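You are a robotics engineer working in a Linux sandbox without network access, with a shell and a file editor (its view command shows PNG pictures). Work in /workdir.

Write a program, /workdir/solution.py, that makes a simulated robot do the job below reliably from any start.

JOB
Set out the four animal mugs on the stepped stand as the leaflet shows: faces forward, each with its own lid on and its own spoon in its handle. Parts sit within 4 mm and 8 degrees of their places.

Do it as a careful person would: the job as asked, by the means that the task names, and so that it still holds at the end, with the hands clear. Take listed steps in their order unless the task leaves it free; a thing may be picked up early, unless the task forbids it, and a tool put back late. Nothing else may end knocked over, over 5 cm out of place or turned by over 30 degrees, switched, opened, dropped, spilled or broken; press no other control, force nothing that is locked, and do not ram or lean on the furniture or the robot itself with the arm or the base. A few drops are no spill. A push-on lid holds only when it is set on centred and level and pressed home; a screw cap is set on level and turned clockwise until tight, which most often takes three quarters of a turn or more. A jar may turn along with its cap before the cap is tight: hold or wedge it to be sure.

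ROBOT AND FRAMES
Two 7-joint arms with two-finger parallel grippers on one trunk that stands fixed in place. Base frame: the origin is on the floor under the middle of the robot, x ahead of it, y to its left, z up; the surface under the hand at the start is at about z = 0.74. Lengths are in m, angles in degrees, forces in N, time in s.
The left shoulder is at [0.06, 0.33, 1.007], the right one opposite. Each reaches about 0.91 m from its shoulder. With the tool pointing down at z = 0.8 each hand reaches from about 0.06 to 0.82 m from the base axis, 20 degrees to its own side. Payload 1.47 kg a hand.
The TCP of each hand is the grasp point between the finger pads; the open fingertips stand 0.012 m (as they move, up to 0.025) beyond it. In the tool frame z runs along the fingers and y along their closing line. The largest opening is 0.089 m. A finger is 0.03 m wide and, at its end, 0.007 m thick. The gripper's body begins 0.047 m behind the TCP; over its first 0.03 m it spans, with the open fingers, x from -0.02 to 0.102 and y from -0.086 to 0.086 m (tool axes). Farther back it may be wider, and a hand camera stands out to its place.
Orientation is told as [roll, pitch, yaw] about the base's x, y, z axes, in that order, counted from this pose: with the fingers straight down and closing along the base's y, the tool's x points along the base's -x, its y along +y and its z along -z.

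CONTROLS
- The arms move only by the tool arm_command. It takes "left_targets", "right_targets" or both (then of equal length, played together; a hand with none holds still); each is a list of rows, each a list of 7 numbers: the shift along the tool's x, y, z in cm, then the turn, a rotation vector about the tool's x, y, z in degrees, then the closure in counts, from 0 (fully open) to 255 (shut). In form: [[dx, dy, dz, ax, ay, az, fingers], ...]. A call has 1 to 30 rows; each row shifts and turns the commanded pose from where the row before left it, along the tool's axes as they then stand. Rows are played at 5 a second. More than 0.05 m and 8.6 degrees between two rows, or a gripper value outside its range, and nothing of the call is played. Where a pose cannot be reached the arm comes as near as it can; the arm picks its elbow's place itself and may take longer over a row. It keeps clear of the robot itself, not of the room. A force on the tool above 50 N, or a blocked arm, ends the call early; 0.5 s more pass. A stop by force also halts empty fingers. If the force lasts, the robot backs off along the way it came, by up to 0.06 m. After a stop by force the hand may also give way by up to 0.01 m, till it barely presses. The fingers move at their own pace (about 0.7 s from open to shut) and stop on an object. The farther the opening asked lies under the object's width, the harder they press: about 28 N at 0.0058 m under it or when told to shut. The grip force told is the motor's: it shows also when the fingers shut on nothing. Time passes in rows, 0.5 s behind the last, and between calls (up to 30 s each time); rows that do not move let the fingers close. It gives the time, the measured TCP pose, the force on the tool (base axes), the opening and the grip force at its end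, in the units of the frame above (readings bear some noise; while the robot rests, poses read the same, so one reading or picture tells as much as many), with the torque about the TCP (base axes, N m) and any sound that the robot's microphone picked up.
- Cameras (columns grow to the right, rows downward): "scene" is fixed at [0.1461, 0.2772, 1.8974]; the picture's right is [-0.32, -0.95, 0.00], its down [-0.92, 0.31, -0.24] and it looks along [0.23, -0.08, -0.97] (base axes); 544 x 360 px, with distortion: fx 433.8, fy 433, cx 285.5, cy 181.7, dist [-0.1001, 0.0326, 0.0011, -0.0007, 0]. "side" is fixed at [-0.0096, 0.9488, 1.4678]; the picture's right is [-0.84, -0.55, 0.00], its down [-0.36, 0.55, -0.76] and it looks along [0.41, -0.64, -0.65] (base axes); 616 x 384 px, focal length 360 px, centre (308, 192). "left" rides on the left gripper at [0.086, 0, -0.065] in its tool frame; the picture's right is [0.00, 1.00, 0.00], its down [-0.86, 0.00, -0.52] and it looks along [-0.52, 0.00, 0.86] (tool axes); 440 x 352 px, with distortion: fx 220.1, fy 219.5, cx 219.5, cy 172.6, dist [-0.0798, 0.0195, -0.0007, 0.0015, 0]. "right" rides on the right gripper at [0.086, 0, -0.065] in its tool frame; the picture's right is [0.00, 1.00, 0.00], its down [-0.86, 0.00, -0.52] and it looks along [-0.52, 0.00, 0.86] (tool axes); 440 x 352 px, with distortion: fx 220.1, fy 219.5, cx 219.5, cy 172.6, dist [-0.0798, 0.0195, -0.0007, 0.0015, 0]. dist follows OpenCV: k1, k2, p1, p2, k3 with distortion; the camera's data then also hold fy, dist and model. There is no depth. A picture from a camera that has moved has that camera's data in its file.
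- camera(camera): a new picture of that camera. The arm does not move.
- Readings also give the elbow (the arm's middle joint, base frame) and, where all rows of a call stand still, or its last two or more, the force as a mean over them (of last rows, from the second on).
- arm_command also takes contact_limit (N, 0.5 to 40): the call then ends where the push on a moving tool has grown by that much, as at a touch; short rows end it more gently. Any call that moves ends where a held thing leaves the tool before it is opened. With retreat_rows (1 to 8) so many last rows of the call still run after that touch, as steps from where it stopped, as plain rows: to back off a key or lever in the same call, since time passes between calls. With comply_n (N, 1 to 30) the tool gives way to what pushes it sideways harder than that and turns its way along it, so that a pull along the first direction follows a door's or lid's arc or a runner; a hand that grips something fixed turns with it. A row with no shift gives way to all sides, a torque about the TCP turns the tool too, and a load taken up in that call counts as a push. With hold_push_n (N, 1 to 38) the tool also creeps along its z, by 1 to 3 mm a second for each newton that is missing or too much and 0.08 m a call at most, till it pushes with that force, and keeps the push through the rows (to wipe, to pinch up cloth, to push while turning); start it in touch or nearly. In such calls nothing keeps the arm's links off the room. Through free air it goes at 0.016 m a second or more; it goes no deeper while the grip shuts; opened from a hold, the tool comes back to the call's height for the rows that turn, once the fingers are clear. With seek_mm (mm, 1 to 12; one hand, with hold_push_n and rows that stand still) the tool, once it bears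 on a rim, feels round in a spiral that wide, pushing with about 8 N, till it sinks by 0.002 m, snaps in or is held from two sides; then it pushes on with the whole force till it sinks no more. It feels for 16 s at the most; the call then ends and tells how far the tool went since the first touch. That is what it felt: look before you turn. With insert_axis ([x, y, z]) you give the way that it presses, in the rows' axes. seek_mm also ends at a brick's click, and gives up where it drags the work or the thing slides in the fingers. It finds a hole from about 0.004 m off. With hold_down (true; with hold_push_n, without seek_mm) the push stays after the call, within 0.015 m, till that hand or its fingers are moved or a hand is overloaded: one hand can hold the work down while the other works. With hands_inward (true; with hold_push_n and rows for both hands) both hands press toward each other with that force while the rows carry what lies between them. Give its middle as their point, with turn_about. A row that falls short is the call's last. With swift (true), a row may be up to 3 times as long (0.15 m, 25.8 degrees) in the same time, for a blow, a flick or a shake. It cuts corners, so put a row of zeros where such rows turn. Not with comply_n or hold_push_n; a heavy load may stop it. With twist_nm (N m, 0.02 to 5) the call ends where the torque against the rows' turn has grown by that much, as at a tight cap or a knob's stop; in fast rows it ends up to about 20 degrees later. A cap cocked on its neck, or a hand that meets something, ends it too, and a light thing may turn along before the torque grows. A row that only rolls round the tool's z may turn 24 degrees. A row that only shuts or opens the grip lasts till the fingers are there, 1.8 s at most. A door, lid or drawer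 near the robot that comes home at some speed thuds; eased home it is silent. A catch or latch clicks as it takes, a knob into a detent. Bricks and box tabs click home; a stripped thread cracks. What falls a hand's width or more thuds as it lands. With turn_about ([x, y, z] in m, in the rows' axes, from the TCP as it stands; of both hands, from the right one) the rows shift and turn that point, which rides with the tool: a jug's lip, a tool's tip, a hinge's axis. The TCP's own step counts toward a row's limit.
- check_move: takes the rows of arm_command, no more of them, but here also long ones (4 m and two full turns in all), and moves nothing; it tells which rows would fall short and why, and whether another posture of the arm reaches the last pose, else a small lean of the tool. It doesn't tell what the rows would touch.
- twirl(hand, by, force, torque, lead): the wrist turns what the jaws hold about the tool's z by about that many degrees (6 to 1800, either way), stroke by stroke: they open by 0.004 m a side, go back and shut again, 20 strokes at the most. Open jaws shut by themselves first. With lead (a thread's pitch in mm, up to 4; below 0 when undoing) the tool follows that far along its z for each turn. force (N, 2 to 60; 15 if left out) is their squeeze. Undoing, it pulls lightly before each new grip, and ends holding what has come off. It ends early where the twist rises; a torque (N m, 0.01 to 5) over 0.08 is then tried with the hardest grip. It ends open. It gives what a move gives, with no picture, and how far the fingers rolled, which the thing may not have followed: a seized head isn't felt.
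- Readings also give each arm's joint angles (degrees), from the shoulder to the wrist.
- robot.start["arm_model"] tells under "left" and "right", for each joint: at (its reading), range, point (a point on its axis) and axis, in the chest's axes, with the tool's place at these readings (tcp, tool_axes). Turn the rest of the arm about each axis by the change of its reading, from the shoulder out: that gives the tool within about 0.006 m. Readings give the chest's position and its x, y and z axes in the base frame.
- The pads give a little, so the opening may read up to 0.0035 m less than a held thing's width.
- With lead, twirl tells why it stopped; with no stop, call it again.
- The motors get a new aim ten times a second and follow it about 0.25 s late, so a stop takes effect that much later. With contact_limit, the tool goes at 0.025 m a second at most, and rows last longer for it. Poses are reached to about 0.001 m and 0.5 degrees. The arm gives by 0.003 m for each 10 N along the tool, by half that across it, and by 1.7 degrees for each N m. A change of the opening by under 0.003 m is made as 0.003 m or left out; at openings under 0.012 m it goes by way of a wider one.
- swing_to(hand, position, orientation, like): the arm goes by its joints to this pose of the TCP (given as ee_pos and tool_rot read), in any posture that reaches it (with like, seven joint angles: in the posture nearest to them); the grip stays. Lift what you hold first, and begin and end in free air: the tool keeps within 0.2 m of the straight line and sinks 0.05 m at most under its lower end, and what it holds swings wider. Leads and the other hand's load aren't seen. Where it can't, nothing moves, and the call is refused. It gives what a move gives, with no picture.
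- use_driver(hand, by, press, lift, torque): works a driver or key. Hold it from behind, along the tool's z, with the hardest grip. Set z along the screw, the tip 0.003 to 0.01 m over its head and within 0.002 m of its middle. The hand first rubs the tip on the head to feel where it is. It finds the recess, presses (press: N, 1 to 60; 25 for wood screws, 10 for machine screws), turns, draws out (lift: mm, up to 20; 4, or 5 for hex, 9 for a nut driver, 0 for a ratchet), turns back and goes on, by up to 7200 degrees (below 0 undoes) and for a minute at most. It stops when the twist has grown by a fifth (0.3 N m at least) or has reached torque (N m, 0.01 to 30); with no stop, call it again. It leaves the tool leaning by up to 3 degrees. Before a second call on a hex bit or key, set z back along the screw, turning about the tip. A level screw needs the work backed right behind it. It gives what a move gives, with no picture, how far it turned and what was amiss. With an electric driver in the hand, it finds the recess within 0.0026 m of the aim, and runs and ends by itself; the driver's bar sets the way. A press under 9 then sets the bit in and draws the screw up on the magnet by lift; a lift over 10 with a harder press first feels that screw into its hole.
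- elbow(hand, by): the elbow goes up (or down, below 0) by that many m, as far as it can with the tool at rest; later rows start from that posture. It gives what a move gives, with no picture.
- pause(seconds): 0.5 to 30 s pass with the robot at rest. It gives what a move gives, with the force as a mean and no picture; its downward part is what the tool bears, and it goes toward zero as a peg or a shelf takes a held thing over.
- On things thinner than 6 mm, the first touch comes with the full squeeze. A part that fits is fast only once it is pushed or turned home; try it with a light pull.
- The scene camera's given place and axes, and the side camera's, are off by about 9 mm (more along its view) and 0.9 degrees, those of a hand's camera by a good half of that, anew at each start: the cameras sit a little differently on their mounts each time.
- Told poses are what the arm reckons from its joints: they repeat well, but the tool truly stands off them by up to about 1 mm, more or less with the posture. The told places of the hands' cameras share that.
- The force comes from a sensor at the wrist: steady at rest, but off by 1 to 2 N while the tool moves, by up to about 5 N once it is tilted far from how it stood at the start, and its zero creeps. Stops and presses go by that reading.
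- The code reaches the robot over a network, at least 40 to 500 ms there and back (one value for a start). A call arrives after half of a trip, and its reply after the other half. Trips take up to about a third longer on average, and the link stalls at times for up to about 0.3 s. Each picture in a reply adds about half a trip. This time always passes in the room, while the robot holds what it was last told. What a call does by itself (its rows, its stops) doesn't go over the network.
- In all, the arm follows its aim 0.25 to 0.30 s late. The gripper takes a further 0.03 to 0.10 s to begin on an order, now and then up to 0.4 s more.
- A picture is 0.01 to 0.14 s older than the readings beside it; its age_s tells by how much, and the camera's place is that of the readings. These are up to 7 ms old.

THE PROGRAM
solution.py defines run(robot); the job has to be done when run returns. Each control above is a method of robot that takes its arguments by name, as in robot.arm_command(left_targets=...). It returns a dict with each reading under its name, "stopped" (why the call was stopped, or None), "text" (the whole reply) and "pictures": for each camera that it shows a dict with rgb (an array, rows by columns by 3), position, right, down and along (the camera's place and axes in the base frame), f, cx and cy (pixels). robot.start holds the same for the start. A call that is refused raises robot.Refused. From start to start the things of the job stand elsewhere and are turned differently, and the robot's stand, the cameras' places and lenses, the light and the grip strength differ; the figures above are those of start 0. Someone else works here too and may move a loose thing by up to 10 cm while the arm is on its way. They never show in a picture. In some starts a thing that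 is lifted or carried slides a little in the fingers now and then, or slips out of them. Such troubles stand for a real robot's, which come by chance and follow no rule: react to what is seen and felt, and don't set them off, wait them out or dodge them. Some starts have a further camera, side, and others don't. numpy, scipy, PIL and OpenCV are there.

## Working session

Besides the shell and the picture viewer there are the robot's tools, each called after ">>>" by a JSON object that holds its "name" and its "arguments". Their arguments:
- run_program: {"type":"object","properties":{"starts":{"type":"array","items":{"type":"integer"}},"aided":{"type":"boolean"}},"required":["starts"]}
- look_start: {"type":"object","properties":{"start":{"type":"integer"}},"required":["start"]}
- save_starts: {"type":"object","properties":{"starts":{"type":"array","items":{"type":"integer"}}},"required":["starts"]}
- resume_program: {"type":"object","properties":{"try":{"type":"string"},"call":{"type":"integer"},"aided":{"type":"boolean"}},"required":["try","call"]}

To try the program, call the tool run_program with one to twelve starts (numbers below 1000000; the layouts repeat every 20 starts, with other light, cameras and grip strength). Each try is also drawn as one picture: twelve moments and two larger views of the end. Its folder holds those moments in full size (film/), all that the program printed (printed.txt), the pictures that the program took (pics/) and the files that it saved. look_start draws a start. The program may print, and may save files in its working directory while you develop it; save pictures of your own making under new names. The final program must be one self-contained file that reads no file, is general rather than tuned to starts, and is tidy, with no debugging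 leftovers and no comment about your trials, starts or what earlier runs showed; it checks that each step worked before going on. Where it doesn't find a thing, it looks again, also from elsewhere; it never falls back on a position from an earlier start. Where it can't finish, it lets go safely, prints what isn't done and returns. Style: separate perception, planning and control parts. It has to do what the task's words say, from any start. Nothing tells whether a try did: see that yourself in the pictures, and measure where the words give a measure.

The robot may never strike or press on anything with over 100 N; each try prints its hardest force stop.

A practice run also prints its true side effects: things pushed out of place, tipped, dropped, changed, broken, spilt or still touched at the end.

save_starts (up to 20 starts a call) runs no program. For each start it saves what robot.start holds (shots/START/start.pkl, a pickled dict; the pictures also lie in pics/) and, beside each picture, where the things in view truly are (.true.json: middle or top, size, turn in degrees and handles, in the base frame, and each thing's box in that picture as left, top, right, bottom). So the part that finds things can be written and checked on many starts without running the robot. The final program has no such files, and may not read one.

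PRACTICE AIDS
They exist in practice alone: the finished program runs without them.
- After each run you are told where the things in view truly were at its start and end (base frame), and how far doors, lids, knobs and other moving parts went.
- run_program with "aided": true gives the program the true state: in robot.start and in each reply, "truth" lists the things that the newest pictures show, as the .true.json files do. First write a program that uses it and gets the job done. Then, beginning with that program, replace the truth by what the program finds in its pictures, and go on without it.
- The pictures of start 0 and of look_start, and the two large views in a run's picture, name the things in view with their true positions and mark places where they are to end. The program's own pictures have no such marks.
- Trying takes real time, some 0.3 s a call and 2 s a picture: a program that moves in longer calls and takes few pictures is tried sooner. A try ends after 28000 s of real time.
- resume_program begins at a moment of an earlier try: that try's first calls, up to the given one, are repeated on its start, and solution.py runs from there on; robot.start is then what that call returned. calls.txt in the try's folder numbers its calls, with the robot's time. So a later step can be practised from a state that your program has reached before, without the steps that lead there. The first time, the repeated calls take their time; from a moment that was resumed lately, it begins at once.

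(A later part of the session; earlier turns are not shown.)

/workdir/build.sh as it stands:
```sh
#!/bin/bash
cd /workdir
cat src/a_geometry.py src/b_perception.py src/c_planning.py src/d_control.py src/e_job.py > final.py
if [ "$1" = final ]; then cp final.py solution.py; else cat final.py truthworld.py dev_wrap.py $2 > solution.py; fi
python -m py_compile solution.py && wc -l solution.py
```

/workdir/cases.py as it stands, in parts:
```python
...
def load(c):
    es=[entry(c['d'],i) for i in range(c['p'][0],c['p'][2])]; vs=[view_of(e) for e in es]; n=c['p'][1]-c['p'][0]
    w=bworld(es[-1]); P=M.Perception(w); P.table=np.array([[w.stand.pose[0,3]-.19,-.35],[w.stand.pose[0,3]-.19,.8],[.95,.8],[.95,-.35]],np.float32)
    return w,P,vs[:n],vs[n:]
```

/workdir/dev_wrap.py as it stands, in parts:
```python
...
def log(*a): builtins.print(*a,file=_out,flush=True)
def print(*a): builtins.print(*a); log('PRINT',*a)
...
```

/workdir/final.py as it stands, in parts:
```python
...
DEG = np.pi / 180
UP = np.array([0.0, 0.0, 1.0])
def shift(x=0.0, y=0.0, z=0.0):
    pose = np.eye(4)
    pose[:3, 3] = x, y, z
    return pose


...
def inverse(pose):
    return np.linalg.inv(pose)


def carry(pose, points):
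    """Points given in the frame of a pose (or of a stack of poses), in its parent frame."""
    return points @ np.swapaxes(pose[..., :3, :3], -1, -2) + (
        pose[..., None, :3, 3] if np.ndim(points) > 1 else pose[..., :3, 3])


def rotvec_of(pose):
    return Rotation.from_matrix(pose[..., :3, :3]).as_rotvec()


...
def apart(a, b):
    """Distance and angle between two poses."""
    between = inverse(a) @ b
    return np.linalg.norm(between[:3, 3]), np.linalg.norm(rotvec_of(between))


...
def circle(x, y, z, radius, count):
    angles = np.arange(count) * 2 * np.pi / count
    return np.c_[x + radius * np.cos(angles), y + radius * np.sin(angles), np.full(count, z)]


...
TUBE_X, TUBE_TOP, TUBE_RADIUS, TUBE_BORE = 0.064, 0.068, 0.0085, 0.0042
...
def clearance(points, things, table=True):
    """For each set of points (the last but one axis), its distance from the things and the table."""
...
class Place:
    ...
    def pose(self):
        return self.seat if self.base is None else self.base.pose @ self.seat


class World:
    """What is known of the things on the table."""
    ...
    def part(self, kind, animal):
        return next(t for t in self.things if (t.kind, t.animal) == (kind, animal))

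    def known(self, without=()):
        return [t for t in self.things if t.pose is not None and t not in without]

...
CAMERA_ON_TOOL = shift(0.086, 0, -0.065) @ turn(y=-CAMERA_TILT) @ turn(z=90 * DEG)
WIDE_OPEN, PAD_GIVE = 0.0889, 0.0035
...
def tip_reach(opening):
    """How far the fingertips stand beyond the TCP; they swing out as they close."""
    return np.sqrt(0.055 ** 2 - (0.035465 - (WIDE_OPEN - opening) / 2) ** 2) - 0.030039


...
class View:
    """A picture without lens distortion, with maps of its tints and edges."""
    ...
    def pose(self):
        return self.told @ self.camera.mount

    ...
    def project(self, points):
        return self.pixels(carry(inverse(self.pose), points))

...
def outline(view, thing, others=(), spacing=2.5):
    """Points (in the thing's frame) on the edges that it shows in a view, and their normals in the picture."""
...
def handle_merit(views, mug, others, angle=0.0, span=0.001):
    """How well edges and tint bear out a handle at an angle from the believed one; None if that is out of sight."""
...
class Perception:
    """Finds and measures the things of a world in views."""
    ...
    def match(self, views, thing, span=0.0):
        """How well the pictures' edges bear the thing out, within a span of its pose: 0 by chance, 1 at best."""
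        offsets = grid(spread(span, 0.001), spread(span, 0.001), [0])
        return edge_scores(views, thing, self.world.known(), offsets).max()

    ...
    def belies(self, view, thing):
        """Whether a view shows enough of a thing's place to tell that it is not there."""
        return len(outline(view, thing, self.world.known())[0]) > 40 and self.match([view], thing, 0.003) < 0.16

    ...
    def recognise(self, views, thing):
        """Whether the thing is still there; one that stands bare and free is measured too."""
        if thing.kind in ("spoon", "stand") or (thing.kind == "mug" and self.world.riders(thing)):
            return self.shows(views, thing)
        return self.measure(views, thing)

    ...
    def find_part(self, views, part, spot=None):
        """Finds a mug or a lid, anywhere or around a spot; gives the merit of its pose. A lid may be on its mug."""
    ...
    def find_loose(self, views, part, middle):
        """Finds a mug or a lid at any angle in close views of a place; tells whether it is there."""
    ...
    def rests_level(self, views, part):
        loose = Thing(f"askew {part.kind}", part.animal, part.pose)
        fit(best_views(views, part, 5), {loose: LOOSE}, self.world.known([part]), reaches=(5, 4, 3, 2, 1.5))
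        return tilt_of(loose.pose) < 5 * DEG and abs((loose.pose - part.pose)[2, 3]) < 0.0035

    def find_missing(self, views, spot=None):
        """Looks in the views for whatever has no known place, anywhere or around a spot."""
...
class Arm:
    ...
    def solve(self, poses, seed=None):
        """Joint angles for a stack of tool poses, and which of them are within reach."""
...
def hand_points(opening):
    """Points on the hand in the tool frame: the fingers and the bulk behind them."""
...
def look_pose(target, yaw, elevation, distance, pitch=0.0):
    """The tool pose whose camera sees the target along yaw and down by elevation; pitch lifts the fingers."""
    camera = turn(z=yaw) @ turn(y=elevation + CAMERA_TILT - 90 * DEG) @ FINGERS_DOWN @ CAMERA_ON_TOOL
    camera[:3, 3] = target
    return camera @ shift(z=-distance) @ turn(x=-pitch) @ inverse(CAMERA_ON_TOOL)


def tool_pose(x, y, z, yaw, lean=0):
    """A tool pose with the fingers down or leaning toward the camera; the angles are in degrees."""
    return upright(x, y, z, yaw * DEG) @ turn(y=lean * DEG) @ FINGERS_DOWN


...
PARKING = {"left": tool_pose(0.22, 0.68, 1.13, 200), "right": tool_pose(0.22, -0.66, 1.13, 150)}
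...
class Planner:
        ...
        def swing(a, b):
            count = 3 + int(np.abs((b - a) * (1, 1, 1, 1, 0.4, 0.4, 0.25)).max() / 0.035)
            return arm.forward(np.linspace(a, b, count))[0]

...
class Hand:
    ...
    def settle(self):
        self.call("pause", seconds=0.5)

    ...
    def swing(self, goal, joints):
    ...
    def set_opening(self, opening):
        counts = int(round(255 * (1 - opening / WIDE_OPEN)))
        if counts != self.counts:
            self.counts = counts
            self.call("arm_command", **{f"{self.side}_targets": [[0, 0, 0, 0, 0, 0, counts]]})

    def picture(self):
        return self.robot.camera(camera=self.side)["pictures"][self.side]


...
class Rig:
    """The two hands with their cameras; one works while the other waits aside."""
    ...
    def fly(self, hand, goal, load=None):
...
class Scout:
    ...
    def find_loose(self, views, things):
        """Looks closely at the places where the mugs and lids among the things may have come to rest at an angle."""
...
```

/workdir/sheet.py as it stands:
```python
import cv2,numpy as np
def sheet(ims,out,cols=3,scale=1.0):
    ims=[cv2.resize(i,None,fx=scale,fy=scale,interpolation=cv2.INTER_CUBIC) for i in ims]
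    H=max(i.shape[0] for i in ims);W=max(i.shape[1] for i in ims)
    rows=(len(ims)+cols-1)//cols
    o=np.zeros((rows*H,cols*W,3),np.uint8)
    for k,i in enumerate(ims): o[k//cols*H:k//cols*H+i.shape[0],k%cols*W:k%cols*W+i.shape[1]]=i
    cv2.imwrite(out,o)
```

```bash
cd /workdir && sed -n 570,960p src/b_perception.py
```

```text
# --- Keeping the world up to date --------------------------------------------

def glaze_share(views, part, others):
    """The share of the part's visible surface that has its own tint."""
    own = seen = 0
    for view in views:
        eye = view.pose[:3, 3]
        ahead = [t for t in others if t is not part and (t.kind, part.kind) != ("stand", "mug")
                 and np.linalg.norm(t.pose[:3, 3] - eye) < np.linalg.norm(part.pose[:3, 3] - eye) + 0.02]
        hollow = [carry(inverse(view.pose) @ part.pose, circle(0, 0, MUG_HEIGHT, MUG_BORE, 24))] * (part.kind == "mug")
        weights = view.legible * (view.silhouette([part]) & ~view.silhouette(ahead) & ~view.cover(hollow))
        own, seen = own + (weights * view.tints[tint_of(part.kind, part.animal)]).sum(), seen + weights.sum()
    return (own + 10) / (seen + 20)


def handle_merit(views, mug, others, angle=0.0, span=0.001):
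    """How well edges and tint bear out a handle at an angle from the believed one; None if that is out of sight."""
    handle = Thing("handle", mug.animal, mug.pose @ turn(z=angle))
    others = [t for t in others if t is not mug] + [Thing("round mug", mug.animal, mug.pose)]
    views = [view for view in views if len(outline(view, handle, others)[0]) > 30]
    rim, own, seen = carry(handle.pose, circle(TUBE_X, 0, TUBE_TOP, (TUBE_RADIUS + TUBE_BORE) / 2, 12)), 0, 4
    for view in views:
        pixels = view.project(rim)[None]
        weights = sample(view.legible, pixels)[0] * ~hidden_by(others, rim, view.pose[:3, 3], 0)
        own, seen = own + weights @ sample(view.tints[mug.animal], pixels)[0], seen + weights.sum()
    offsets = grid(spread(span, 0.001), spread(span, 0.001), [0])
    return edge_scores(views, handle, others, offsets).max() + 0.3 * own / seen if views else None


def handle_angle(views, mug, others):
    """How far from the believed side of a mug its handle stands out, in views from all around."""
    def merit(angle):
        handle = Thing("handle", mug.animal, mug.pose @ turn(z=angle))
        return (handle_merit(views, mug, others, angle) or 0) + glaze_share(
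            views, handle, [Thing("round mug", mug.animal, mug.pose)])

    return max(np.arange(0, 360, 4) * DEG, key=merit)


def best_views(views, thing, count):
    """The views that show most of the thing."""
    sizes = [len(outline(view, thing)[0]) for view in views]
    return [views[i] for i in np.argsort(sizes)[::-1][:count] if sizes[i] > 10]


class Perception:
    """Finds and measures the things of a world in views."""
    FACING_ROBOT = np.arange(-134, -45, 2) * DEG
    LEAST_MATCH = {"mug": 0.33, "handle": 0.22, "lid": 0.28, "spoon": 0.12, "lying spoon": 0.25, "stand": 0.4,
                   "block": 0.21, **dict.fromkeys(LOOSE_KINDS, 0.3)}
    LEAST_MERIT = {"lying spoon": 0.4, "block": 0.2}  # of edges and tints together

    def __init__(self, world):
        self.world = world
        self.cameras = {"left": Camera(), "right": Camera()}
        self.table = None  # its outline

    def match(self, views, thing, span=0.0):
        """How well the pictures' edges bear the thing out, within a span of its pose: 0 by chance, 1 at best."""
        offsets = grid(spread(span, 0.001), spread(span, 0.001), [0])
        return edge_scores(views, thing, self.world.known(), offsets).max()

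    def shows(self, views, thing):
        """Whether the thing, or a mug or lid on it, is seen where it is believed to be."""
        if thing.kind == "spoon":
            return self.shows_spoon(views, thing)
        if thing.kind == "mug" and self.lacks_handle(views, thing):
            return False
        return self.match(views, thing, 0.003) > self.LEAST_MATCH[thing.kind] or any(
            self.shows(views, rider) for rider in self.world.riders(thing) if rider.kind != "spoon")

    def shows_spoon(self, views, spoon):
        """Whether one of the views shows both a spoon's edges and its tint; a pale tint needs clearer edges."""
        least = max(self.LEAST_MATCH[spoon.kind], 0.22 * (tint_of(spoon.kind, spoon.animal) == "pale"))
        return any(self.match([view], spoon, 0.003) > least and glaze_share([view], spoon, self.world.known()) > 0.27
                   for view in views)

    def lacks_handle(self, views, mug):
        """Whether the views that show the place of a mug's handle well enough show no handle there."""
        merits = [handle_merit([view], mug, self.world.known(), span=0.002) for view in views]
        return max((merit for merit in merits if merit is not None), default=1.0) < self.LEAST_MATCH["handle"]

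    def turn_to_handle(self, views, mug):
        """Turns a mug about its axis if its handle clearly shows at another side; tells whether it did."""
        others, angles = self.world.known(), np.arange(3, 360, 3) * DEG
        least = 0.2 + max(handle_merit(views, mug, others) or 0, 0.15)
        if least > 0.75:
            return False
        merits = [handle_merit(views, mug, others, angle) or 0 for angle in angles]
        if max(merits) > least:
            mug.pose = mug.pose @ turn(z=angles[np.argmax(merits)])
        return max(merits) > least

    def belies(self, view, thing):
        """Whether a view shows enough of a thing's place to tell that it is not there."""
        return len(outline(view, thing, self.world.known())[0]) > 40 and self.match([view], thing, 0.003) < 0.16

    def refine(self, views, thing, doubts, span, turns):
        """Fits a standing thing within a span of its believed pose, turned by one of the turns; gives its match."""
        views, others = best_views(views, thing, 5), self.world.known()
        if not views:
            return 0.0
        step = max(0.001, min(apart(view.pose, thing.pose)[0] / view.focal for view in views))
        offsets = grid(*(spread(min(span, 3 * doubt), step) for doubt in doubts[:2]), [0]) @ thing.pose[:3, :3].T
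        if thing.kind == "lid":
            align(views, thing, others, offsets, [0], doubts[0])
            fit(views, {thing: UNTURNED}, others, reaches=(2,))
            offsets = np.zeros((1, 3))
        turns = turns if doubts[5] > DEG and thing.kind != "askew mug" else [0]
        align(views, thing, others, offsets, turns, doubts[0])
        fit(views, {thing: PROPPED if thing.kind in LOOSE_KINDS else doubts}, others)
        return self.match(views, thing)

    def register(self, views, thing):
        """For a thing on display, shifts the display to where the views show the stand: their errors then cancel."""
        if self.world.on_display(thing):
            self.measure(views, self.world.stand, UNTURNED)

    def measure(self, views, thing, doubts=STANDING):
        """Corrects the pose of a standing thing; tells whether it is there."""
        self.register(views, thing)
        before = thing.pose
        self.refine(views, thing, doubts, 0.006, range(-12, 13, 3))
        if thing.kind == "mug" and doubts is STANDING and self.turn_to_handle(best_views(views, thing, 3), thing):
            self.refine(views, thing, doubts, 0.003, range(-3, 4))
        found, after, thing.pose = self.shows(views, thing), thing.pose, before
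        if found:
            self.world.move(thing, after)
        return found

    def measure_mouth(self, view, mug):
        """Corrects the place of a mug by its handle's mouth, which a lid does not hide."""
        self.register([view], mug)
        mouth = Thing("mouth", mug.animal, mug.pose)
        fit([view], {mouth: UNTURNED}, self.world.known([mug]), reaches=(3, 2, 1.5, 1.5))
        self.world.move(mug, mouth.pose)

    def measure_nudge(self, views, mug, spoon):
        """Corrects the pose of a mug that a spoon may have turned or shifted on its way in."""
        self.register(views, mug)
        handle, others = Thing("filled handle", mug.animal, mug.pose), self.world.known([mug, spoon])
        align(views, handle, others, spread(0.004, 0.001)[:, None] * mug.pose[:3, 0], range(-8, 9))
        fit(views, {handle: NUDGED}, others)
        self.world.move(mug, handle.pose)

    def measure_knock(self, views, mug):
        """Corrects the pose of a mug, along with what it bears, if distant views show it clearly off its place."""
        self.register(views, mug)
        believed, group, others = mug.pose, [mug, *self.world.riders(mug)], self.world.known()
        offsets, found = grid(spread(0.009, 0.001), spread(0.009, 0.001), [0]), []
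        for angle in range(-12, 13, 2):
            self.world.move(mug, believed @ turn(z=angle * DEG))
            scores = sum(edge_scores(views, thing, others, offsets) for thing in group)
            found.append((scores.max(), shift(*offsets[scores.argmax()]) @ mug.pose))
        seen = max(found, key=lambda pair: pair[0])[1]
        distance, angle = apart(seen, believed)
        self.world.move(mug, seen if distance > 0.0025 or angle > 3 * DEG else believed)

    def recognise(self, views, thing):
        """Whether the thing is still there; one that stands bare and free is measured too."""
        if thing.kind in ("spoon", "stand") or (thing.kind == "mug" and self.world.riders(thing)):
            return self.shows(views, thing)
        return self.measure(views, thing)

    def fit_held(self, view, part, tool, span=0.005):
        """Fits a held part around its believed pose; a mug or a lid is sought up to a span across the pads."""
        others, pivot = self.world.known(), carry(inverse(part.pose), tool[:3, 3])
        if part.kind in ("mug", "lid"):
            offsets = grid(spread(span, 0.001), spread(0.001, 0.001), spread(0.016, 0.001)) @ tool[:3, :3].T
            align([view], part, others, offsets, range(-9, 10, 3))
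            fit([view], {part: HELD}, others, reaches=(5, 4, 3, 2, 1.5), pivot=pivot)
        else:
            doubts = HELD_EDGE_ON if part.kind == "spoon" else HELD
            fit([view], {part: doubts}, others, reaches=(4, 3, 2, 1.5), pivot=pivot)

    def measure_held(self, view, part, tool):
        """Corrects the pose of a held part, which may have slid between the pads, a mug as far as their ends."""
        found = [(self.LEAST_MATCH[part.kind], part.pose)]
        for slid, span in ((0, 0.005), (0.017, 0.015))[:2 if part.kind == "mug" else 1]:
            part.pose = shift(*(slid * tool[:3, 2])) @ found[0][1]
            self.fit_held(view, part, tool, span)
            if part.kind == "mug" and self.turn_to_handle([view], part):
                self.fit_held(view, part, tool)
            found.append((self.match([view], part), part.pose))
            if found[-1][0] > 0.48:
                break
        part.pose = max(found, key=lambda pair: pair[0])[1]

    def choose(self, views, thing, peaks, span=0.01):
        """Gives the thing the pose, out of those that its tints suggest, that fits best, if any does; and its merit."""
        found = [(self.LEAST_MERIT.get(thing.kind, 0.3), None)]
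        turns = range(0, 180, 4) if thing.kind == "lid" else range(-12, 13, 2)
        peaks = sorted(peaks, key=lambda peak: -peak[0])[:6]
        for score, thing.pose in peaks:
            if score > 0.6 * peaks[0][0]:
                match = self.refine(views, thing, STANDING, span, turns)
                if match > 0.6 * self.LEAST_MATCH.get(thing.kind, 0) and (
                        not thing.animal or self.shows(best_views(views, thing, 5), thing)):
                    found.append((np.sqrt(match * min(score, 1)), thing.pose))
        merit, thing.pose = max(found, key=lambda pair: pair[0])
        return 0.0 if thing.pose is None else merit

    def on_table(self, chart, margin):
        mask = np.zeros(chart.spots.shape[:2], np.uint8)
        cv2.fillConvexPoly(mask, ((self.table - chart.low) / chart.CELL).round().astype(np.int32), 1)
        return cv2.distanceTransform(mask, cv2.DIST_L2, 3) * chart.CELL > margin

    def room(self, chart, thing, level, gap=0.022):
        """The spots within the arms' reach where a thing could rest at a level without being inside another."""
        points, others = np.insert(chart.spots, 2, level, axis=2)[:, :, None], self.world.known([thing])
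        near = np.linalg.norm(points[..., :2] - self.world.shoulders[:, :2], axis=3).min(2) < ARM_REACH
        borne = self.on_table(chart, 0.01) if level == TABLE else clearance(points, others, table=False) < 0.003
        return near & borne & (clearance(points + 0.03 * UP, others, table=False) > gap)

    def find_table(self, views):
        chart = Chart(views)
        wood = cv2.morphologyEx((chart.layer("wood", TABLE) > 0.5).astype(np.uint8), cv2.MORPH_OPEN, np.ones((3, 3)))
        joined = cv2.morphologyEx(wood, cv2.MORPH_CLOSE, np.ones((9, 9)))
        count, labels, sizes, _ = cv2.connectedComponentsWithStats(joined)
        if count < 2:
            raise Setback("the table is not in sight")
        top = chart.spots[labels == 1 + np.argmax(sizes[1:, cv2.CC_STAT_AREA])]
        self.table = cv2.boxPoints(cv2.minAreaRect(top.astype(np.float32)))

    def find_stand(self, views):
        """Finds the stand, and by it roughly how cameras sit that are not calibrated yet."""
        stand, chart, yaws = self.world.stand, Chart(views), np.arange(0, 360, 4) * DEG
        cameras = [camera for camera in self.cameras.values() if not camera.calibrated]
        for _, stand.pose in chart.peaks(chart.scores(template_of("stand", None), yaws), yaws, 1,
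                                         allowed=self.on_table(chart, 0.08)):
            fit(views, {stand: STANDING}, cameras=cameras, reaches=(10, 8, 6, 4, 3, 2))
            if self.match(views, stand) < 0.25:
                stand.pose = None
                for camera in cameras:
                    camera.mount = np.eye(4)

    def find_backdrop(self, views, thing):
        """Finds the leaflet or the carton, which the hands have to keep clear of."""
        chart = Chart(views, masked=self.world.known())
        scores = chart.scores(template_of(thing.kind, None), self.FACING_ROBOT)
        self.choose(views, thing, chart.peaks(scores, self.FACING_ROBOT, 2, allowed=self.on_table(chart, 0.06)))

    def find_part(self, views, part, spot=None):
        """Finds a mug or a lid, anywhere or around a spot; gives the merit of its pose. A lid may be on its mug."""
        mug, lid = (self.world.part(kind, part.animal) for kind in ("mug", "lid"))
        chart = Chart(views, spot)
        rests = [(level, self.room(chart, part, level)) for level in LEVELS]
        if part is lid and mug.pose is not None:
            rests.append((mug.pose[2, 3] + LID_SEAT, np.linalg.norm(chart.spots - mug.pose[:2, 3], axis=2) < 0.008))
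        elif part is lid and spot is not None:
            rests += [(level + LID_SEAT, room) for level, room in rests]
        template, yaws = template_of(part.kind, part.animal), np.arange(0, 1 if part is lid else 360, 10) * DEG
        peaks = [peak for level, room in rests if room.any()
                 for peak in chart.peaks(chart.scores(template, yaws, level), yaws, 4, level, room)]
        if part is mug and lid.pose is not None and lid.pose[2, 3] > TABLE + HIGH_STEP + 0.001:
            peaks = [(1.0, lid.pose @ shift(z=-LID_SEAT) @ turn(z=yaw * DEG)) for yaw in (0, 180, -24, 24, 156, 204)]
        return self.choose(views, part, peaks)

    def find_spoons(self, views):
        """Finds the block by its row of spoons, and which spoon stands where in it."""
        block, spoons = self.world.block, [t for t in self.world.missing() if t.kind == "spoon"]
        chart = Chart(views, masked=self.world.known([block]))
        singles = [chart.scores(template_of("spoon", p.animal), [0], TABLE + SOCKET_FLOOR)[0] for p in spoons]
        sockets = grid(SOCKETS, [0], [0])

        def seating(pose):
            """For a block at a pose: each spoon, the socket that suits it best, and how well."""
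            cells = (carry(pose, sockets)[None, :, :2] - chart.low) / chart.CELL
            fits = np.array([sample(cv2.dilate(single, np.ones((3, 3))), cells)[0] for single in singles]).clip(0)
            return [(spoons[i], SOCKETS[j], fits[i, j]) for i, j in zip(*linear_sum_assignment(-np.sqrt(fits)))]

        if block.pose is None:
            any_spoon = np.sqrt(np.max(singles, axis=0).clip(0))
            scores = np.array([chart.gather(any_spoon, sockets, yaw) for yaw in self.FACING_ROBOT])
            peaks = [(np.mean([np.sqrt(seat[2]) for seat in seating(pose)]) ** 2, pose) for _, pose in chart.peaks(
                scores, self.FACING_ROBOT, 12, allowed=self.room(chart, block, TABLE))]
            if not self.choose(views, block, peaks, span=0.006):
                return
        for spoon, socket, score in seating(block.pose):
            spoon.pose = block.pose @ shift(socket, 0, SOCKET_FLOOR) @ turn(x=SPOON_LEAN)
            if score < 0.12 or not self.shows(views, spoon):
                spoon.pose = None

    def find_in_handles(self, views, spoon):
        for spoon.pose in self.world.empty_handles():
            if self.match(views, spoon, 0.002) > 2 * self.LEAST_MATCH["spoon"] and self.shows(views, spoon):
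                return
        spoon.pose = None

    def find_lying_spoons(self, views, spot=None):
        """Finds missing spoons that lie on the table, anywhere or around a spot."""
        for animal in [thing.animal for thing in self.world.missing() if thing.kind == "spoon"]:
            spoon, yaws = self.world.part("lying spoon", animal), np.arange(0, 360, 10) * DEG
            chart = Chart(views, spot, masked=self.world.known())
            scores = chart.scores(template_of(spoon.kind, animal), yaws)
            peaks = chart.peaks(scores, yaws, 4, allowed=self.room(chart, spoon, TABLE, 0.004))
            if self.choose(views, spoon, peaks) and not self.shows_spoon(views, spoon):
                spoon.pose = None

    def hiding_places(self, views, part, count=4):
        """The places on the table, or on the things on it, with most of a part's tint that nothing explains."""
        chart, others = Chart([]), self.world.known()
        spots = chart.spots[::2, ::2][self.on_table(chart, 0)[::2, ::2]]
        places = np.array([np.insert(spots, 2, TABLE + z, axis=1) for z in np.arange(0.012, 0.17, 0.008)])
        gaps, found = clearance(places[:, :, None], others), []
        scores = ((gaps > 0.004) & (gaps < 0.035)) * sum(
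            sample(cv2.GaussianBlur(evidence(view, part, others, 0.25)[..., 0], (0, 0), 8), view.project(places))
            for view in views)
        while len(found) < count and scores.max() > 0.1:
            found.append(places[np.unravel_index(scores.argmax(), scores.shape)])
            scores[np.linalg.norm(places - found[-1], axis=2) < 0.065] = 0
        return found

    def fit_round(self, views, part, start):
        """Fits the round body of a part from a rough pose; gives its match and its pose."""
        body, others = Thing(f"round {part.kind}", part.animal, start), self.world.known()
        align(views, body, others, grid(*[spread(0.01, 0.002)] * 3), [0])
        fit(views, {body: LOOSE}, others, reaches=(6, 5, 4, 3, 2, 1.5))
        return self.match(views, body), body.pose

    def find_loose(self, views, part, middle):
        """Finds a mug or a lid at any angle in close views of a place; tells whether it is there."""
        others, found = self.world.known(), []
        for start in [*likely_poses(views, part, others, middle)[:16], shift(*(middle - 0.012 * UP))]:
            found.append(self.fit_round(views, part, start))
            if part.kind == "mug":  # its outline is nearly the same end for end
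                found.append(self.fit_round(views, part, found[-1][1] @ shift(z=MUG_HEIGHT) @ turn(x=np.pi)))
            if max(match for match, _ in found) > 0.45:
                break
        whole = Thing(f"askew {part.kind}", part.animal, max(found, key=lambda pair: pair[0])[1])
        if part.kind == "lid":
            align(views, whole, others, np.zeros((1, 3)), range(0, 180, 6))
        else:
            whole.pose = whole.pose @ turn(z=handle_angle(views, whole, others))
        fit(views, {whole: LOOSE}, others)
        if not self.shows_loose(views, whole):
            return False
        kind, pose = kind_at(part.kind, whole.pose)
        self.world.part(kind, part.animal).pose = pose
        return True

    def shows_loose(self, views, part):
        """Whether views show a part's tint and outline, and what tells it from other round things."""
        others = self.world.known()
        if part.sort == "lid":
            trait = self.match(views, Thing("crown", part.animal, part.pose))
        else:
            trait = (handle_merit(views, part, others) or 0) - 0.33
        return self.match(views, part) + trait > 0.52 and glaze_share(views, part, others) > 0.15

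    def rests_level(self, views, part):
        loose = Thing(f"askew {part.kind}", part.animal, part.pose)
        fit(best_views(views, part, 5), {loose: LOOSE}, self.world.known([part]), reaches=(5, 4, 3, 2, 1.5))
        return tilt_of(loose.pose) < 5 * DEG and abs((loose.pose - part.pose)[2, 3]) < 0.0035

    def find_missing(self, views, spot=None):
        """Looks in the views for whatever has no known place, anywhere or around a spot."""
        world = self.world
        if self.table is None:
            self.find_table(views)
        if world.stand.pose is None:
            self.find_stand(views)
        for thing in (world.leaflet, world.carton):
            if thing.pose is None:
                self.find_backdrop(views, thing)
        for kind, animal in itertools.product(("lid", "mug"), ("frog", "bunny", "fox", "koala")):
            part = world.part(kind, animal)
            if part in world.missing() and self.find_part(views, part, spot) and self.cameras["left"].calibrated:
                if not (world.riders(part) or self.rests_level(views, part)):
                    part.pose = None
        for thing in world.missing():
            if thing.kind == "spoon" and world.block.pose is not None:
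                self.find_in_handles(views, thing)
        if any(thing.kind == "spoon" for thing in world.missing()):
            self.find_spoons(views)

    def calibrate(self, views):
        """Fits the cameras' mounts together with the things that have clear edges, and drops what does not fit."""
        world = self.world
        things = [t for t in world.known() if t.kind in ("stand", "mug", "lid")]
        fit(views, {t: STANDING for t in things}, world.known(), list(self.cameras.values()),
            reaches=(5, 3, 2, 1.5, 1.5))
        for camera in self.cameras.values():
            camera.calibrated = True
        for thing in things:
            if thing.animal and not self.shows(best_views(views, thing, 5), thing):
                thing.pose = None
        if world.block.pose is not None:
            self.measure(views, world.block)
```

```bash
cd /workdir && sed -n 1,135p src/b_perception.py; sed -n 236,300p src/b_perception.py; cat logs.py
```

```text
# =============================================================================
# Perception
# =============================================================================

def ramp(values, low, high):
    return np.clip((values - low) / (high - low), 0, 1)


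def sample(image, pixels):
    """The image's values at an array of rows of pixel positions; zero outside it."""
    return cv2.remap(image, pixels.astype(np.float32), None, cv2.INTER_LINEAR)


class Camera:
    """What a hand camera's pictures share: how it sits on its mount, and its colour cast."""

    def __init__(self):
        self.mount = np.eye(4)
        self.calibrated = False
        self.wood = None  # the table's chroma


class View:
    """A picture without lens distortion, with maps of its tints and edges."""
    BORDER = 16

    def __init__(self, camera, picture, tool, opening):
        self.camera = camera
        self.told = shift(*picture["position"])
        axes = np.array([picture["right"], picture["down"], picture["along"]]).T
        self.told[:3, :3] = Rotation.from_matrix(axes).as_matrix()
        self.focal = picture["f"]
        self.centre = np.array([picture["cx"], picture["cy"]]) + self.BORDER
        lens = [[picture["f"], 0, picture["cx"]], [0, picture.get("fy", picture["f"]), picture["cy"]], [0, 0, 1]]
        self.lens = np.array([[self.focal, 0, self.centre[0]], [0, self.focal, self.centre[1]], [0, 0, 1]])
        rows, columns = picture["rgb"].shape[:2]
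        u, v = cv2.initUndistortRectifyMap(np.array(lens), np.array(picture.get("dist", np.zeros(5))), None, self.lens,
                                           (columns + 2 * self.BORDER, rows + 2 * self.BORDER), cv2.CV_32FC1)
        self.rgb = cv2.remap(picture["rgb"].astype(np.float32), u, v, cv2.INTER_CUBIC,
                             borderMode=cv2.BORDER_REPLICATE).clip(0, 255)
        framed = (u > 2) & (u < columns - 3) & (v > 2) & (v < 0.915 * rows)
        self.free = (framed & ~self.fingers(tool, opening)).astype(np.float32)
        self.legible = self.free * ramp(self.rgb.max(2), 254, 244).clip(0.03, 1)  # clipped colours mislead
        self.tints = self.find_tints()
        self.grain = self.find_grain()

    @property
    def pose(self):
        return self.told @ self.camera.mount

    def pixels(self, seen):
        """Where points given in the camera's frame show."""
        return self.centre + self.focal * seen[..., :2] / np.maximum(seen[..., 2:], 1e-3)

    def project(self, points):
        return self.pixels(carry(inverse(self.pose), points))

    def level(self, height):
        """The homography from x and y on a level plane to the picture."""
        return self.lens @ (inverse(self.pose) @ shift(z=height))[:3, [0, 1, 3]]

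    def cover(self, clouds, margin=0):
        """Mask of the picture within the hulls of clouds of points in the camera's frame."""
        mask = np.zeros(self.rgb.shape[:2], np.uint8)
        for seen in clouds:
            if (seen[:, 2] > 0.005).any():
                hull = cv2.convexHull(self.pixels(seen).clip(-4000, 4000).round().astype(np.int32))
                cv2.fillConvexPoly(mask, hull, 1)
        return cv2.dilate(mask, cv2.getStructuringElement(cv2.MORPH_ELLIPSE, (2 * margin + 1,) * 2)) > 0

    def silhouette(self, things, margin=0):
        return self.cover([carry(inverse(self.pose) @ thing.pose, piece.points)
                           for thing in things for piece in shape_of(thing.kind, thing.animal).pieces], margin)

    def fingers(self, tool, opening):
        to_camera = inverse(self.pose) @ tool
        links = [finger_points(opening, side, outline) for side in (-1, 1)
                 for outline in (FINGER_OUTLINE[:8], FINGER_OUTLINE[6:])]
        return self.cover([carry(to_camera, link) for link in links], 4 if self.camera.calibrated else 18)

    def find_tints(self):
        """How much each pixel looks like each glaze, pale or wooden, judged against the table's colour."""
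        logs = np.log(cv2.GaussianBlur(self.rgb, (0, 0), 0.8) + 4)
        chroma = logs[..., :2] - logs[..., 1:]
        if self.camera.wood is None:
            on_table = self.project(grid(np.arange(0.25, 0.7, 0.01), np.arange(-0.3, 0.75, 0.01), [TABLE]))[None]
            found = sample(chroma, on_table)[sample(self.legible, on_table) > 0.9]
            found = found[found.sum(1) > np.percentile(found.sum(1), 40)]
            found = found[::1 + len(found) // 600]
            alike = np.linalg.norm(found[:, None] - found, axis=2) < 0.05
            self.camera.wood = found[alike[np.argmax(alike.sum(1))]].mean(0)
        chroma -= self.camera.wood - (0.24, 0.32)  # now zero for white
        warm, red = chroma @ np.float32([0.6, 0.8]), chroma @ np.float32([0.8, -0.6])
        lit = ramp(self.rgb.max(2), 18, 36)
        pale = ramp(warm, 0.30, 0.16) * ramp(np.abs(red), 0.16, 0.08) * lit
        return {"frog": ramp(-red, 0.12, 0.3) * lit, "fox": ramp(warm, 0.53, 0.68) * ramp(red, -0.1, 0) * lit,
                "bunny": ramp(red, 0.08, 0.17) * ramp(warm, 0.5, 0.38) * lit,
                "koala": pale * ramp(warm, 0.14, 0.02), "pale": pale,
                "wood": ramp(np.abs(warm - 0.4), 0.22, 0.14) * ramp(np.abs(red), 0.14, 0.08) * lit}

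    def find_grain(self):
        """The direction of the edges as a double-angle vector, whose length tells how clear they are."""
        smooth = cv2.GaussianBlur(self.rgb, (0, 0), 0.8)
        scale = 8 * (cv2.GaussianBlur(smooth, (0, 0), 2) + 20)
        du, dv = cv2.Sobel(smooth, -1, 1, 0) / scale, cv2.Sobel(smooth, -1, 0, 1) / scale
        tensor = cv2.GaussianBlur(np.dstack([(du * du).sum(2), (dv * dv).sum(2), (du * dv).sum(2)]), (0, 0), 0.9)
        uu, vv, uv = np.moveaxis(tensor, 2, 0)
        return np.dstack([uu - vv, 2 * uv]) * (self.free / (uu + vv + 0.06 ** 2))[..., None]

    def edges(self, pixels, normals, reach):
        """How far along each normal the nearest clear edge lies, and how clear it is."""
        steps = np.arange(-reach - 3, reach + 3.1, 0.5)
        profile = sample(self.rgb, pixels[:, None] + steps[:, None] * normals[:, None])
        slope = 2 * gaussian_filter1d(profile, 1.4, axis=1, order=1) / (profile.mean(1, keepdims=True) + 20)
        slope, steps = np.linalg.norm(slope, axis=2)[:, 4:-4], steps[4:-4]
        left, middle, right = slope[:, :-2], slope[:, 1:-1], slope[:, 2:]
        peaks = middle * ((middle >= left) & (middle > right))
        best = np.arange(len(pixels)), np.argmax(peaks * np.exp(-(steps[1:-1] / reach) ** 2), axis=1)
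        bend = np.minimum(left - 2 * middle + right, -1e-9)[best]
        return steps[1:-1][best[1]] + (0.25 * (left - right)[best] / bend).clip(-0.5, 0.5), peaks[best]


# --- Models of the things, and their outlines in a view ----------------------

class Piece:
    """A convex piece of a thing's shape."""

    def __init__(self, *clouds):
        self.points = np.vstack(clouds)
        self.planes = np.unique(ConvexHull(self.points).equations.round(5), axis=0)
        self.centre = (self.points.min(0) + self.points.max(0)) / 2
        self.radius = np.linalg.norm(self.points - self.centre, axis=1).max()

        return Shape([box((-width / 2, width / 2), (0, depth), (0, height))])
    return Shape([])


def hidden_by(things, points, eye, slack):
    """Which of the points the things hide from the eye."""
    hidden = np.zeros(len(points), bool)
    for thing in things:
        pieces = shape_of(thing.kind, thing.animal).pieces
        if thing.animal and not (
                np.linalg.norm(np.cross(unit(points - eye), thing.pose[:3, 3] - eye), axis=1) < 0.12).any():
            continue
        to_thing = inverse(thing.pose)
        local, local_eye = carry(to_thing, points), carry(to_thing, eye)
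        for piece in pieces:
            hidden |= piece.hides(local, local_eye, slack)
    return hidden


def outline(view, thing, others=(), spacing=2.5):
    """Points (in the thing's frame) on the edges that it shows in a view, and their normals in the picture."""
    shape, to_camera = shape_of(thing.kind, thing.animal), inverse(view.pose) @ thing.pose
    loops = list(shape.creases)
    for piece in shape.pieces:
        pixels = view.pixels(carry(to_camera, piece.points)).astype(np.float32)
        loops.append(piece.points[cv2.convexHull(pixels, returnPoints=False)[:, 0]])
    starts, ends = np.vstack(loops), np.vstack([np.roll(loop, -1, 0) for loop in loops])
    seen = carry(to_camera, np.stack([starts, ends]))
    ways = np.diff(view.pixels(seen), axis=0)[0] * (seen[..., 2].min(0) > 0.03)[:, None]
    travelled = np.r_[0, np.cumsum(np.linalg.norm(ways, axis=1))]
    spacing *= 1 if thing.animal else 2
    at = np.interp(np.arange(spacing / 2, travelled[-1], spacing), travelled, np.arange(len(travelled)))
    index = at.astype(int)
    points = starts[index] + (at - index)[:, None] * (ends - starts)[index]
    normals = unit(ways[index]) @ [[0, -1], [1, 0]]
    good = np.zeros(len(points), bool)
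    if len(points):
        good = sample(view.free, view.pixels(carry(to_camera, points))[None])[0] > 0.99
    if good.any():
        creased = index[good, None] < sum(map(len, shape.creases))
        placed, eye = carry(thing.pose, points[good] + 0.0025 * shape.up * creased), view.pose[:3, 3]
        good[good] = ~(hidden_by([thing], placed, eye, 0.0003)
                       | hidden_by([t for t in others if t is not thing], placed, eye, -0.0005))
    return points[good], normals[good]


# --- Fitting models to edges -------------------------------------------------

def edge_scores(views, thing, others, offsets):
    """How well the pictures' edges run along the thing's outline, for each shift of the thing."""
    total, count = np.zeros(len(offsets)), 0
    for view in views:
        points, normals = outline(view, thing, others)
        if len(points):
            grain = sample(view.grain, view.project(carry(thing.pose, points) + offsets[:, None]))
            total += (grain * np.c_[normals[:, 0] ** 2 - normals[:, 1] ** 2, 2 * normals.prod(1)]).sum((1, 2))
            count += len(points)
    return total / (count + 20)


def spread(span, step):
    return np.arange(-round(span / step), round(span / step) + 1) * step


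def align(views, thing, others, offsets, turns, doubt=np.inf):
import pickle,glob,cv2,numpy as np
from sheet import sheet
def load(run):
    d=glob.glob(f'runs/{run:03d}_*')[0]; S,L=pickle.load(open(d+'/log.pkl','rb'))
    for e in L: e['pic']['rgb']=cv2.imdecode(e['pic']['rgb'],1)
    return S,L
def label(im,t):
    im=np.ascontiguousarray(im); cv2.putText(im,t,(4,16),0,0.5,(0,0,0),3); cv2.putText(im,t,(4,16),0,0.5,(0,255,255),1); return im
if __name__=='__main__':
    import sys,re
    ims=[]
    for r in sys.argv[1].split(','):
        S,L=load(int(r))
        ims+=[label(e['pic']['rgb'][:,:,::-1],f"{r}:{i} {e['side'][0]} {e['tag']}") for i,e in enumerate(L) if re.search(sys.argv[2],e['tag'])]
    sheet(ims,sys.argv[5] if len(sys.argv)>5 else 'v/a.png',int(sys.argv[3]),float(sys.argv[4])); print(len(ims))
```

```bash
cd /workdir && export OMP_NUM_THREADS=1 OPENBLAS_NUM_THREADS=1 && cat > t_rep.py <<'EOF'
import pickle,json,glob,cv2,numpy as np
from final import *
def setup(devrun,idx):
    S,L=pickle.load(open(devrun+'/log.pkl','rb'))
    e=L[idx]; w=World([np.array([0.06,0.33,1.007]),np.array([0.06,-0.33,1.007])]); P=Perception(w)
    for t in w.things:
        if t.kind!='arm base': t.pose=e['belief'].get((t.kind,t.animal))
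    for s,(m,wood,c) in e['mounts'].items(): P.cameras[s].mount,P.cameras[s].wood,P.cameras[s].calibrated=m,wood,c
    P.table=np.array([[0.2,-0.5],[1.0,-0.5],[1.0,0.9],[0.2,0.9]],np.float32)
    return w,P,L
def view(P,run,n,opening=WIDE_OPEN):
    f=glob.glob(f'{run}/pics/{n:03d}_*.json')[0]; pic=json.load(open(f)); pic['rgb']=cv2.imread(f[:-4]+'png')[:,:,::-1].copy()
    side='left' if 'left' in f else 'right'
    told=shift(*pic['position']); told[:3,:3]=Rotation.from_matrix(np.array([pic['right'],pic['down'],pic['along']]).T).as_matrix()
    return View(P.cameras[side],pic,told@inverse(CAMERA_ON_TOOL),opening)
def draw(v,things,others):
    im=v.rgb.astype(np.uint8)[:,:,::-1].copy(); im=cv2.resize(im,None,fx=1.5,fy=1.5)
    for t in things:
        pts,_=outline(v,t,others)
        if len(pts):
            for p in v.project(carry(t.pose,pts)): cv2.circle(im,(int(p[0]*1.5+.25),int(p[1]*1.5+.25)),1,(0,255,255),-1)
    return im
if __name__=='__main__':
    S,L=pickle.load(open('runs/051_start8430/log.pkl','rb'))
    i=[k for k,e in enumerate(L) if e['tag'].startswith('frog_lid')][0]
    w,P,L=setup('runs/051_start8430',i); run='runs/050_start8430'
    mug,lid=w.part('mug','frog'),w.part('lid','frog')
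    vs=[view(P,run,n) for n in (215,218)]; lid.pose=None; P.find_missing(vs); print('lid',lid.pose[:3,3])
    ims=[]
    for n,o in ((231,.04),(235,.04),(244,WIDE_OPEN),(247,WIDE_OPEN),(250,WIDE_OPEN),(254,WIDE_OPEN)):
        v=view(P,run,n,o)
        print(n,[(str(t),len(outline(v,t,w.known())[0]),round(P.match([v],t,.003),2),P.belies(v,t)) for t in w.known() if t.kind in('mug','lid','block') and len(outline(v,t,w.known())[0])>20 and (t.animal=='frog' or P.belies(v,t))], 'handle',handle_merit([v],mug,w.known(),span=.002))
        ims.append(draw(v,[mug,lid],w.known()))
    cv2.imwrite('v/x.png',cv2.resize(np.vstack([np.hstack(ims[:3]),np.hstack(ims[3:])]),None,fx=.75,fy=.75,interpolation=cv2.INTER_AREA))
    vs=[view(P,run,n) for n in (244,247)]; b=mug.pose
    print('recognise',P.recognise(vs,mug),apart(b,mug.pose))
    print('level',P.rests_level(vs,mug))
    for ns in ((244,247),(244,247,250),(244,247,250,254)):
        vs=[view(P,run,n) for n in ns]; mug.pose=None; m=P.find_part(vs,mug,b[:2,3]); print(ns,m,None if mug.pose is None else (apart(b,mug.pose),P.rests_level(vs,mug)))
EOF
python t_rep.py
```

```text
lid [0.61866298 0.00214668 0.74000012]
231 [('frog mug', 247, np.float64(0.46), np.False_), ('frog lid', 177, np.float64(0.49), np.False_)] handle 0.5257004592417155
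235 [('frog mug', 83, np.float64(0.15), np.True_), ('frog lid', 193, np.float64(0.54), np.False_)] handle 0.09225298789399408
244 [('frog mug', 300, np.float64(0.13), np.True_), ('frog lid', 77, np.float64(0.39), np.False_)] handle 0.23675230541465242
247 [('frog mug', 295, np.float64(0.2), np.False_), ('frog lid', 128, np.float64(0.44), np.False_)] handle 0.1300524744416705
250 [('frog mug', 298, np.float64(0.1), np.True_), ('frog lid', 75, np.float64(0.37), np.False_)] handle 0.1448943910442579
254 [('frog mug', 276, np.float64(0.35), np.False_), ('frog lid', 31, np.float64(0.25), False)] handle 0.10452887164841662
recognise False (np.float64(0.0005234056517697336), np.float64(3.1686650300303586e-08))
level False
(244, 247) 0.6397229955674616 ((np.float64(0.013787288276641755), np.float64(0.06335110533180602)), np.False_)
(244, 247, 250) 0.6539400458412199 ((np.float64(0.011607305109639806), np.float64(0.015024628723064929)), np.False_)
(244, 247, 250, 254) 0.6714433638075763 ((np.float64(0.011349679022859504), np.float64(0.0006344197695455546)), np.False_)
```

View /workdir/v/x.png

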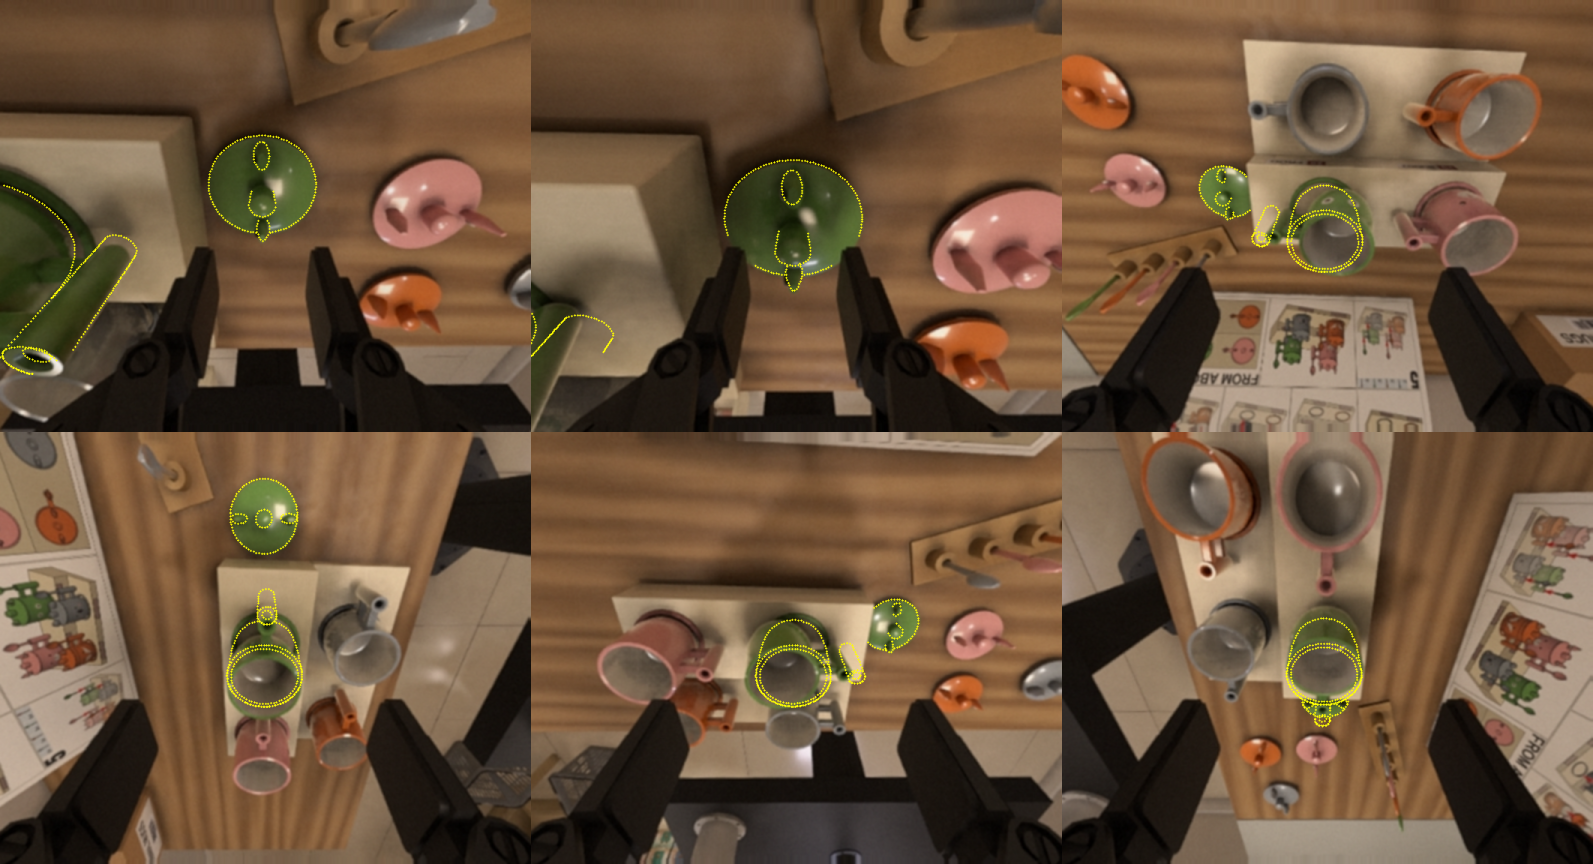

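```bash
cd /workdir && export OMP_NUM_THREADS=1 OPENBLAS_NUM_THREADS=1 && cat > t_rep2.py <<'EOF'
from t_rep import *
np.set_printoptions(precision=1,suppress=True)
S,L=pickle.load(open('runs/051_start8430/log.pkl','rb'))
i=[k for k,e in enumerate(L) if e['tag'].startswith('frog_lid')][0]
w,P,L=setup('runs/051_start8430',i); run='runs/050_start8430'
mug,lid=w.part('mug','frog'),w.part('lid','frog')
vs=[view(P,run,n) for n in (215,218)]; lid.pose=None; P.find_missing(vs)
b=mug.pose
for n in (231,235):
    v=view(P,run,n,.04); tool=v.told@inverse(CAMERA_ON_TOOL)
    print(n,'tool',1000*tool[:3,3],'lean',np.degrees(np.arccos(-tool[2,2])))
    print('  tube top in tool',1000*carry(inverse(tool)@b,np.array([TUBE_X,0,TUBE_TOP])),'tube foot',1000*carry(inverse(tool)@b,np.array([TUBE_X,0,0.01])))
    pts=carry(tool,hand_points(.04)); g=clearance(pts[:,None],[mug],table=False); k=np.argsort(g)[:3]; print('  gap',1000*g[k],1000*hand_points(.04)[k])
    print('  lid in tool',1000*carry(inverse(tool),lid.pose[:3,3]))
vs=[view(P,run,n) for n in (258,261,264,268)]
mug.pose=None; print(P.find_loose(vs,mug,b[:3,3]+.04*UP))
for t in w.known():
    if t.animal=='frog' and t.sort=='mug':
        d=inverse(b)@t.pose; print(t,1000*d[:3,3],np.degrees(rotvec_of(d)),'tube top in tool',1000*carry(inverse(tool)@t.pose,np.array([TUBE_X,0,TUBE_TOP])))
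print(1000*tip_reach(.04),1000*tip_reach(WIDE_OPEN),1000*tip_reach(0))
EOF
python t_rep2.py; cat fing.py | head -30; sed -n '/^2[12][0-9] /p' runs/050_start8430/calls.txt | tr '\n' ';'
```

```text
231 tool [618.7   2.2 856.3] lean 0.1886399952461078
  tube top in tool [ -3.9 -74.4 -13.9] tube foot [ -4.  -74.5  44.1]
  gap [19.2 20.4 21. ] [[ -5.  -52.  -27.2]
 [  5.  -52.  -27.2]
 [-15.  -52.  -27.2]]
  lid in tool [ -0.3  -0.3 116.3]
235 tool [619.2   2.  810. ] lean 0.1327889589256529
  tube top in tool [ -4.3 -74.6 -59.9] tube foot [ -4.4 -74.6  -1.9]
  gap [4.1 4.1 7. ] [[ -5.  -62.  -35.2]
 [ -5.  -62.  -51.2]
 [  5.  -62.  -51.2]]
  lid in tool [-0.7 -0.1 70. ]
True
frog askew mug [-19.1   1.    3.5] [ 0.6  6.7 -0.7] tube top in tool [ -4.6 -86.2 -55.5]
23.846710304309802 11.999479694203975 24.222125817660654
from vis0 import *
from sheet import sheet
S,L=pickle.load(open('runs/006_start0/log.pkl','rb'))
x=np.load('mount0.npy')
R0=np.diag([-1.,1.,-1.])
def rpy(r,p,y): return Rot.from_euler('xyz',[r,p,y],degrees=True).as_matrix()@R0
ims=[]
for l in L:
    pic=l[2]['pictures'][l[1]]; R=rpy(*l[3][l[1]+'_tool_rot']); p=np.array(l[3][l[1]+'_ee_pos'])
    v=View(pic); print(l[1],R.T@(v.p0-p),np.degrees(Rot.from_matrix(R.T@v.R0).as_euler('xyz')))
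for i in [10,15]:
    l=L[i]; pic=l[2]['pictures'][l[1]]; R=rpy(*l[3][l[1]+'_tool_rot']); p=np.array(l[3][l[1]+'_ee_pos'])
    v=View(pic); v.set(x[:6] if l[1]=='left' else x[6:12])
    P=[]
    for sg in [-1,1]:
        y=sg*0.04445
        for a,b in [([0.015,y,0.012],[-0.015,y,0.012]),([-0.015,y,0.012],[-0.015,y,-0.025]),([0.015,y,0.012],[0.015,y,-0.025]),([0.015,y,0.012],[0.015,y+sg*0.007,0.012]),([0.015,y+sg*.007,0.012],[0.015,y+sg*0.007,-0.01])]:
            P.append(line(a,b,8)[0]@R.T+p)
    v.rgb=(255*(v.rgb/255.)**0.5).astype(np.uint8)
    ims.append(draw(v,P,4)[200*4:])
sheet(ims,'v/a.png',1)
210 378.3 s camera;211 381.5 s swing_to;212 382.8 s pause;213 383.1 s camera;214 388.8 s swing_to;215 390.1 s pause;216 390.4 s camera;217 394.7 s swing_to;218 396.0 s pause;219 396.3 s camera;220 401.3 s swing_to;221 404.6 s swing_to;222 405.8 s pause;223 406.1 s camera;224 409.3 s swing_to;225 410.6 s pause;226 410.9 s camera;227 414.1 s swing_to;228 415.4 s pause;229 415.7 s camera;
```

```bash
cd /workdir && cat > dev_hand.py <<'EOF'

def run(robot):
    import pickle
    rig=Rig(robot); L,Rr=rig.hands['left'],rig.hands['right']
    out=[]
    rig.fly(Rr,PARKING['right'])
    rig.fly(L,tool_pose(0.42,0.16,1.08,-90))
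    for yaw,el,d in ((90,5,0.26),(90,20,0.26)):
        goal=look_pose(L.pose[:3,3]+0.05*UP,yaw*DEG,el*DEG,d)
        j,ok=rig.planner.arms['right'].solve(goal[None])
        builtins.print(ok,np.degrees(j),goal[:3,3])
        try: Rr.swing(goal,j[0]); Rr.settle()
        except Setback as e: builtins.print(e); continue
        for o in (WIDE_OPEN,0.073,0.04,0.028,0.015,0.0):
            L.set_opening(o); L.settle()
            out.append((L.pose,L.width,Rr.pose,Rr.picture()))
        L.set_opening(WIDE_OPEN)
    pickle.dump(out,open('hand.pkl','wb'))
EOF
./build.sh dev dev_hand.py
```

```text
2541 solution.py
```

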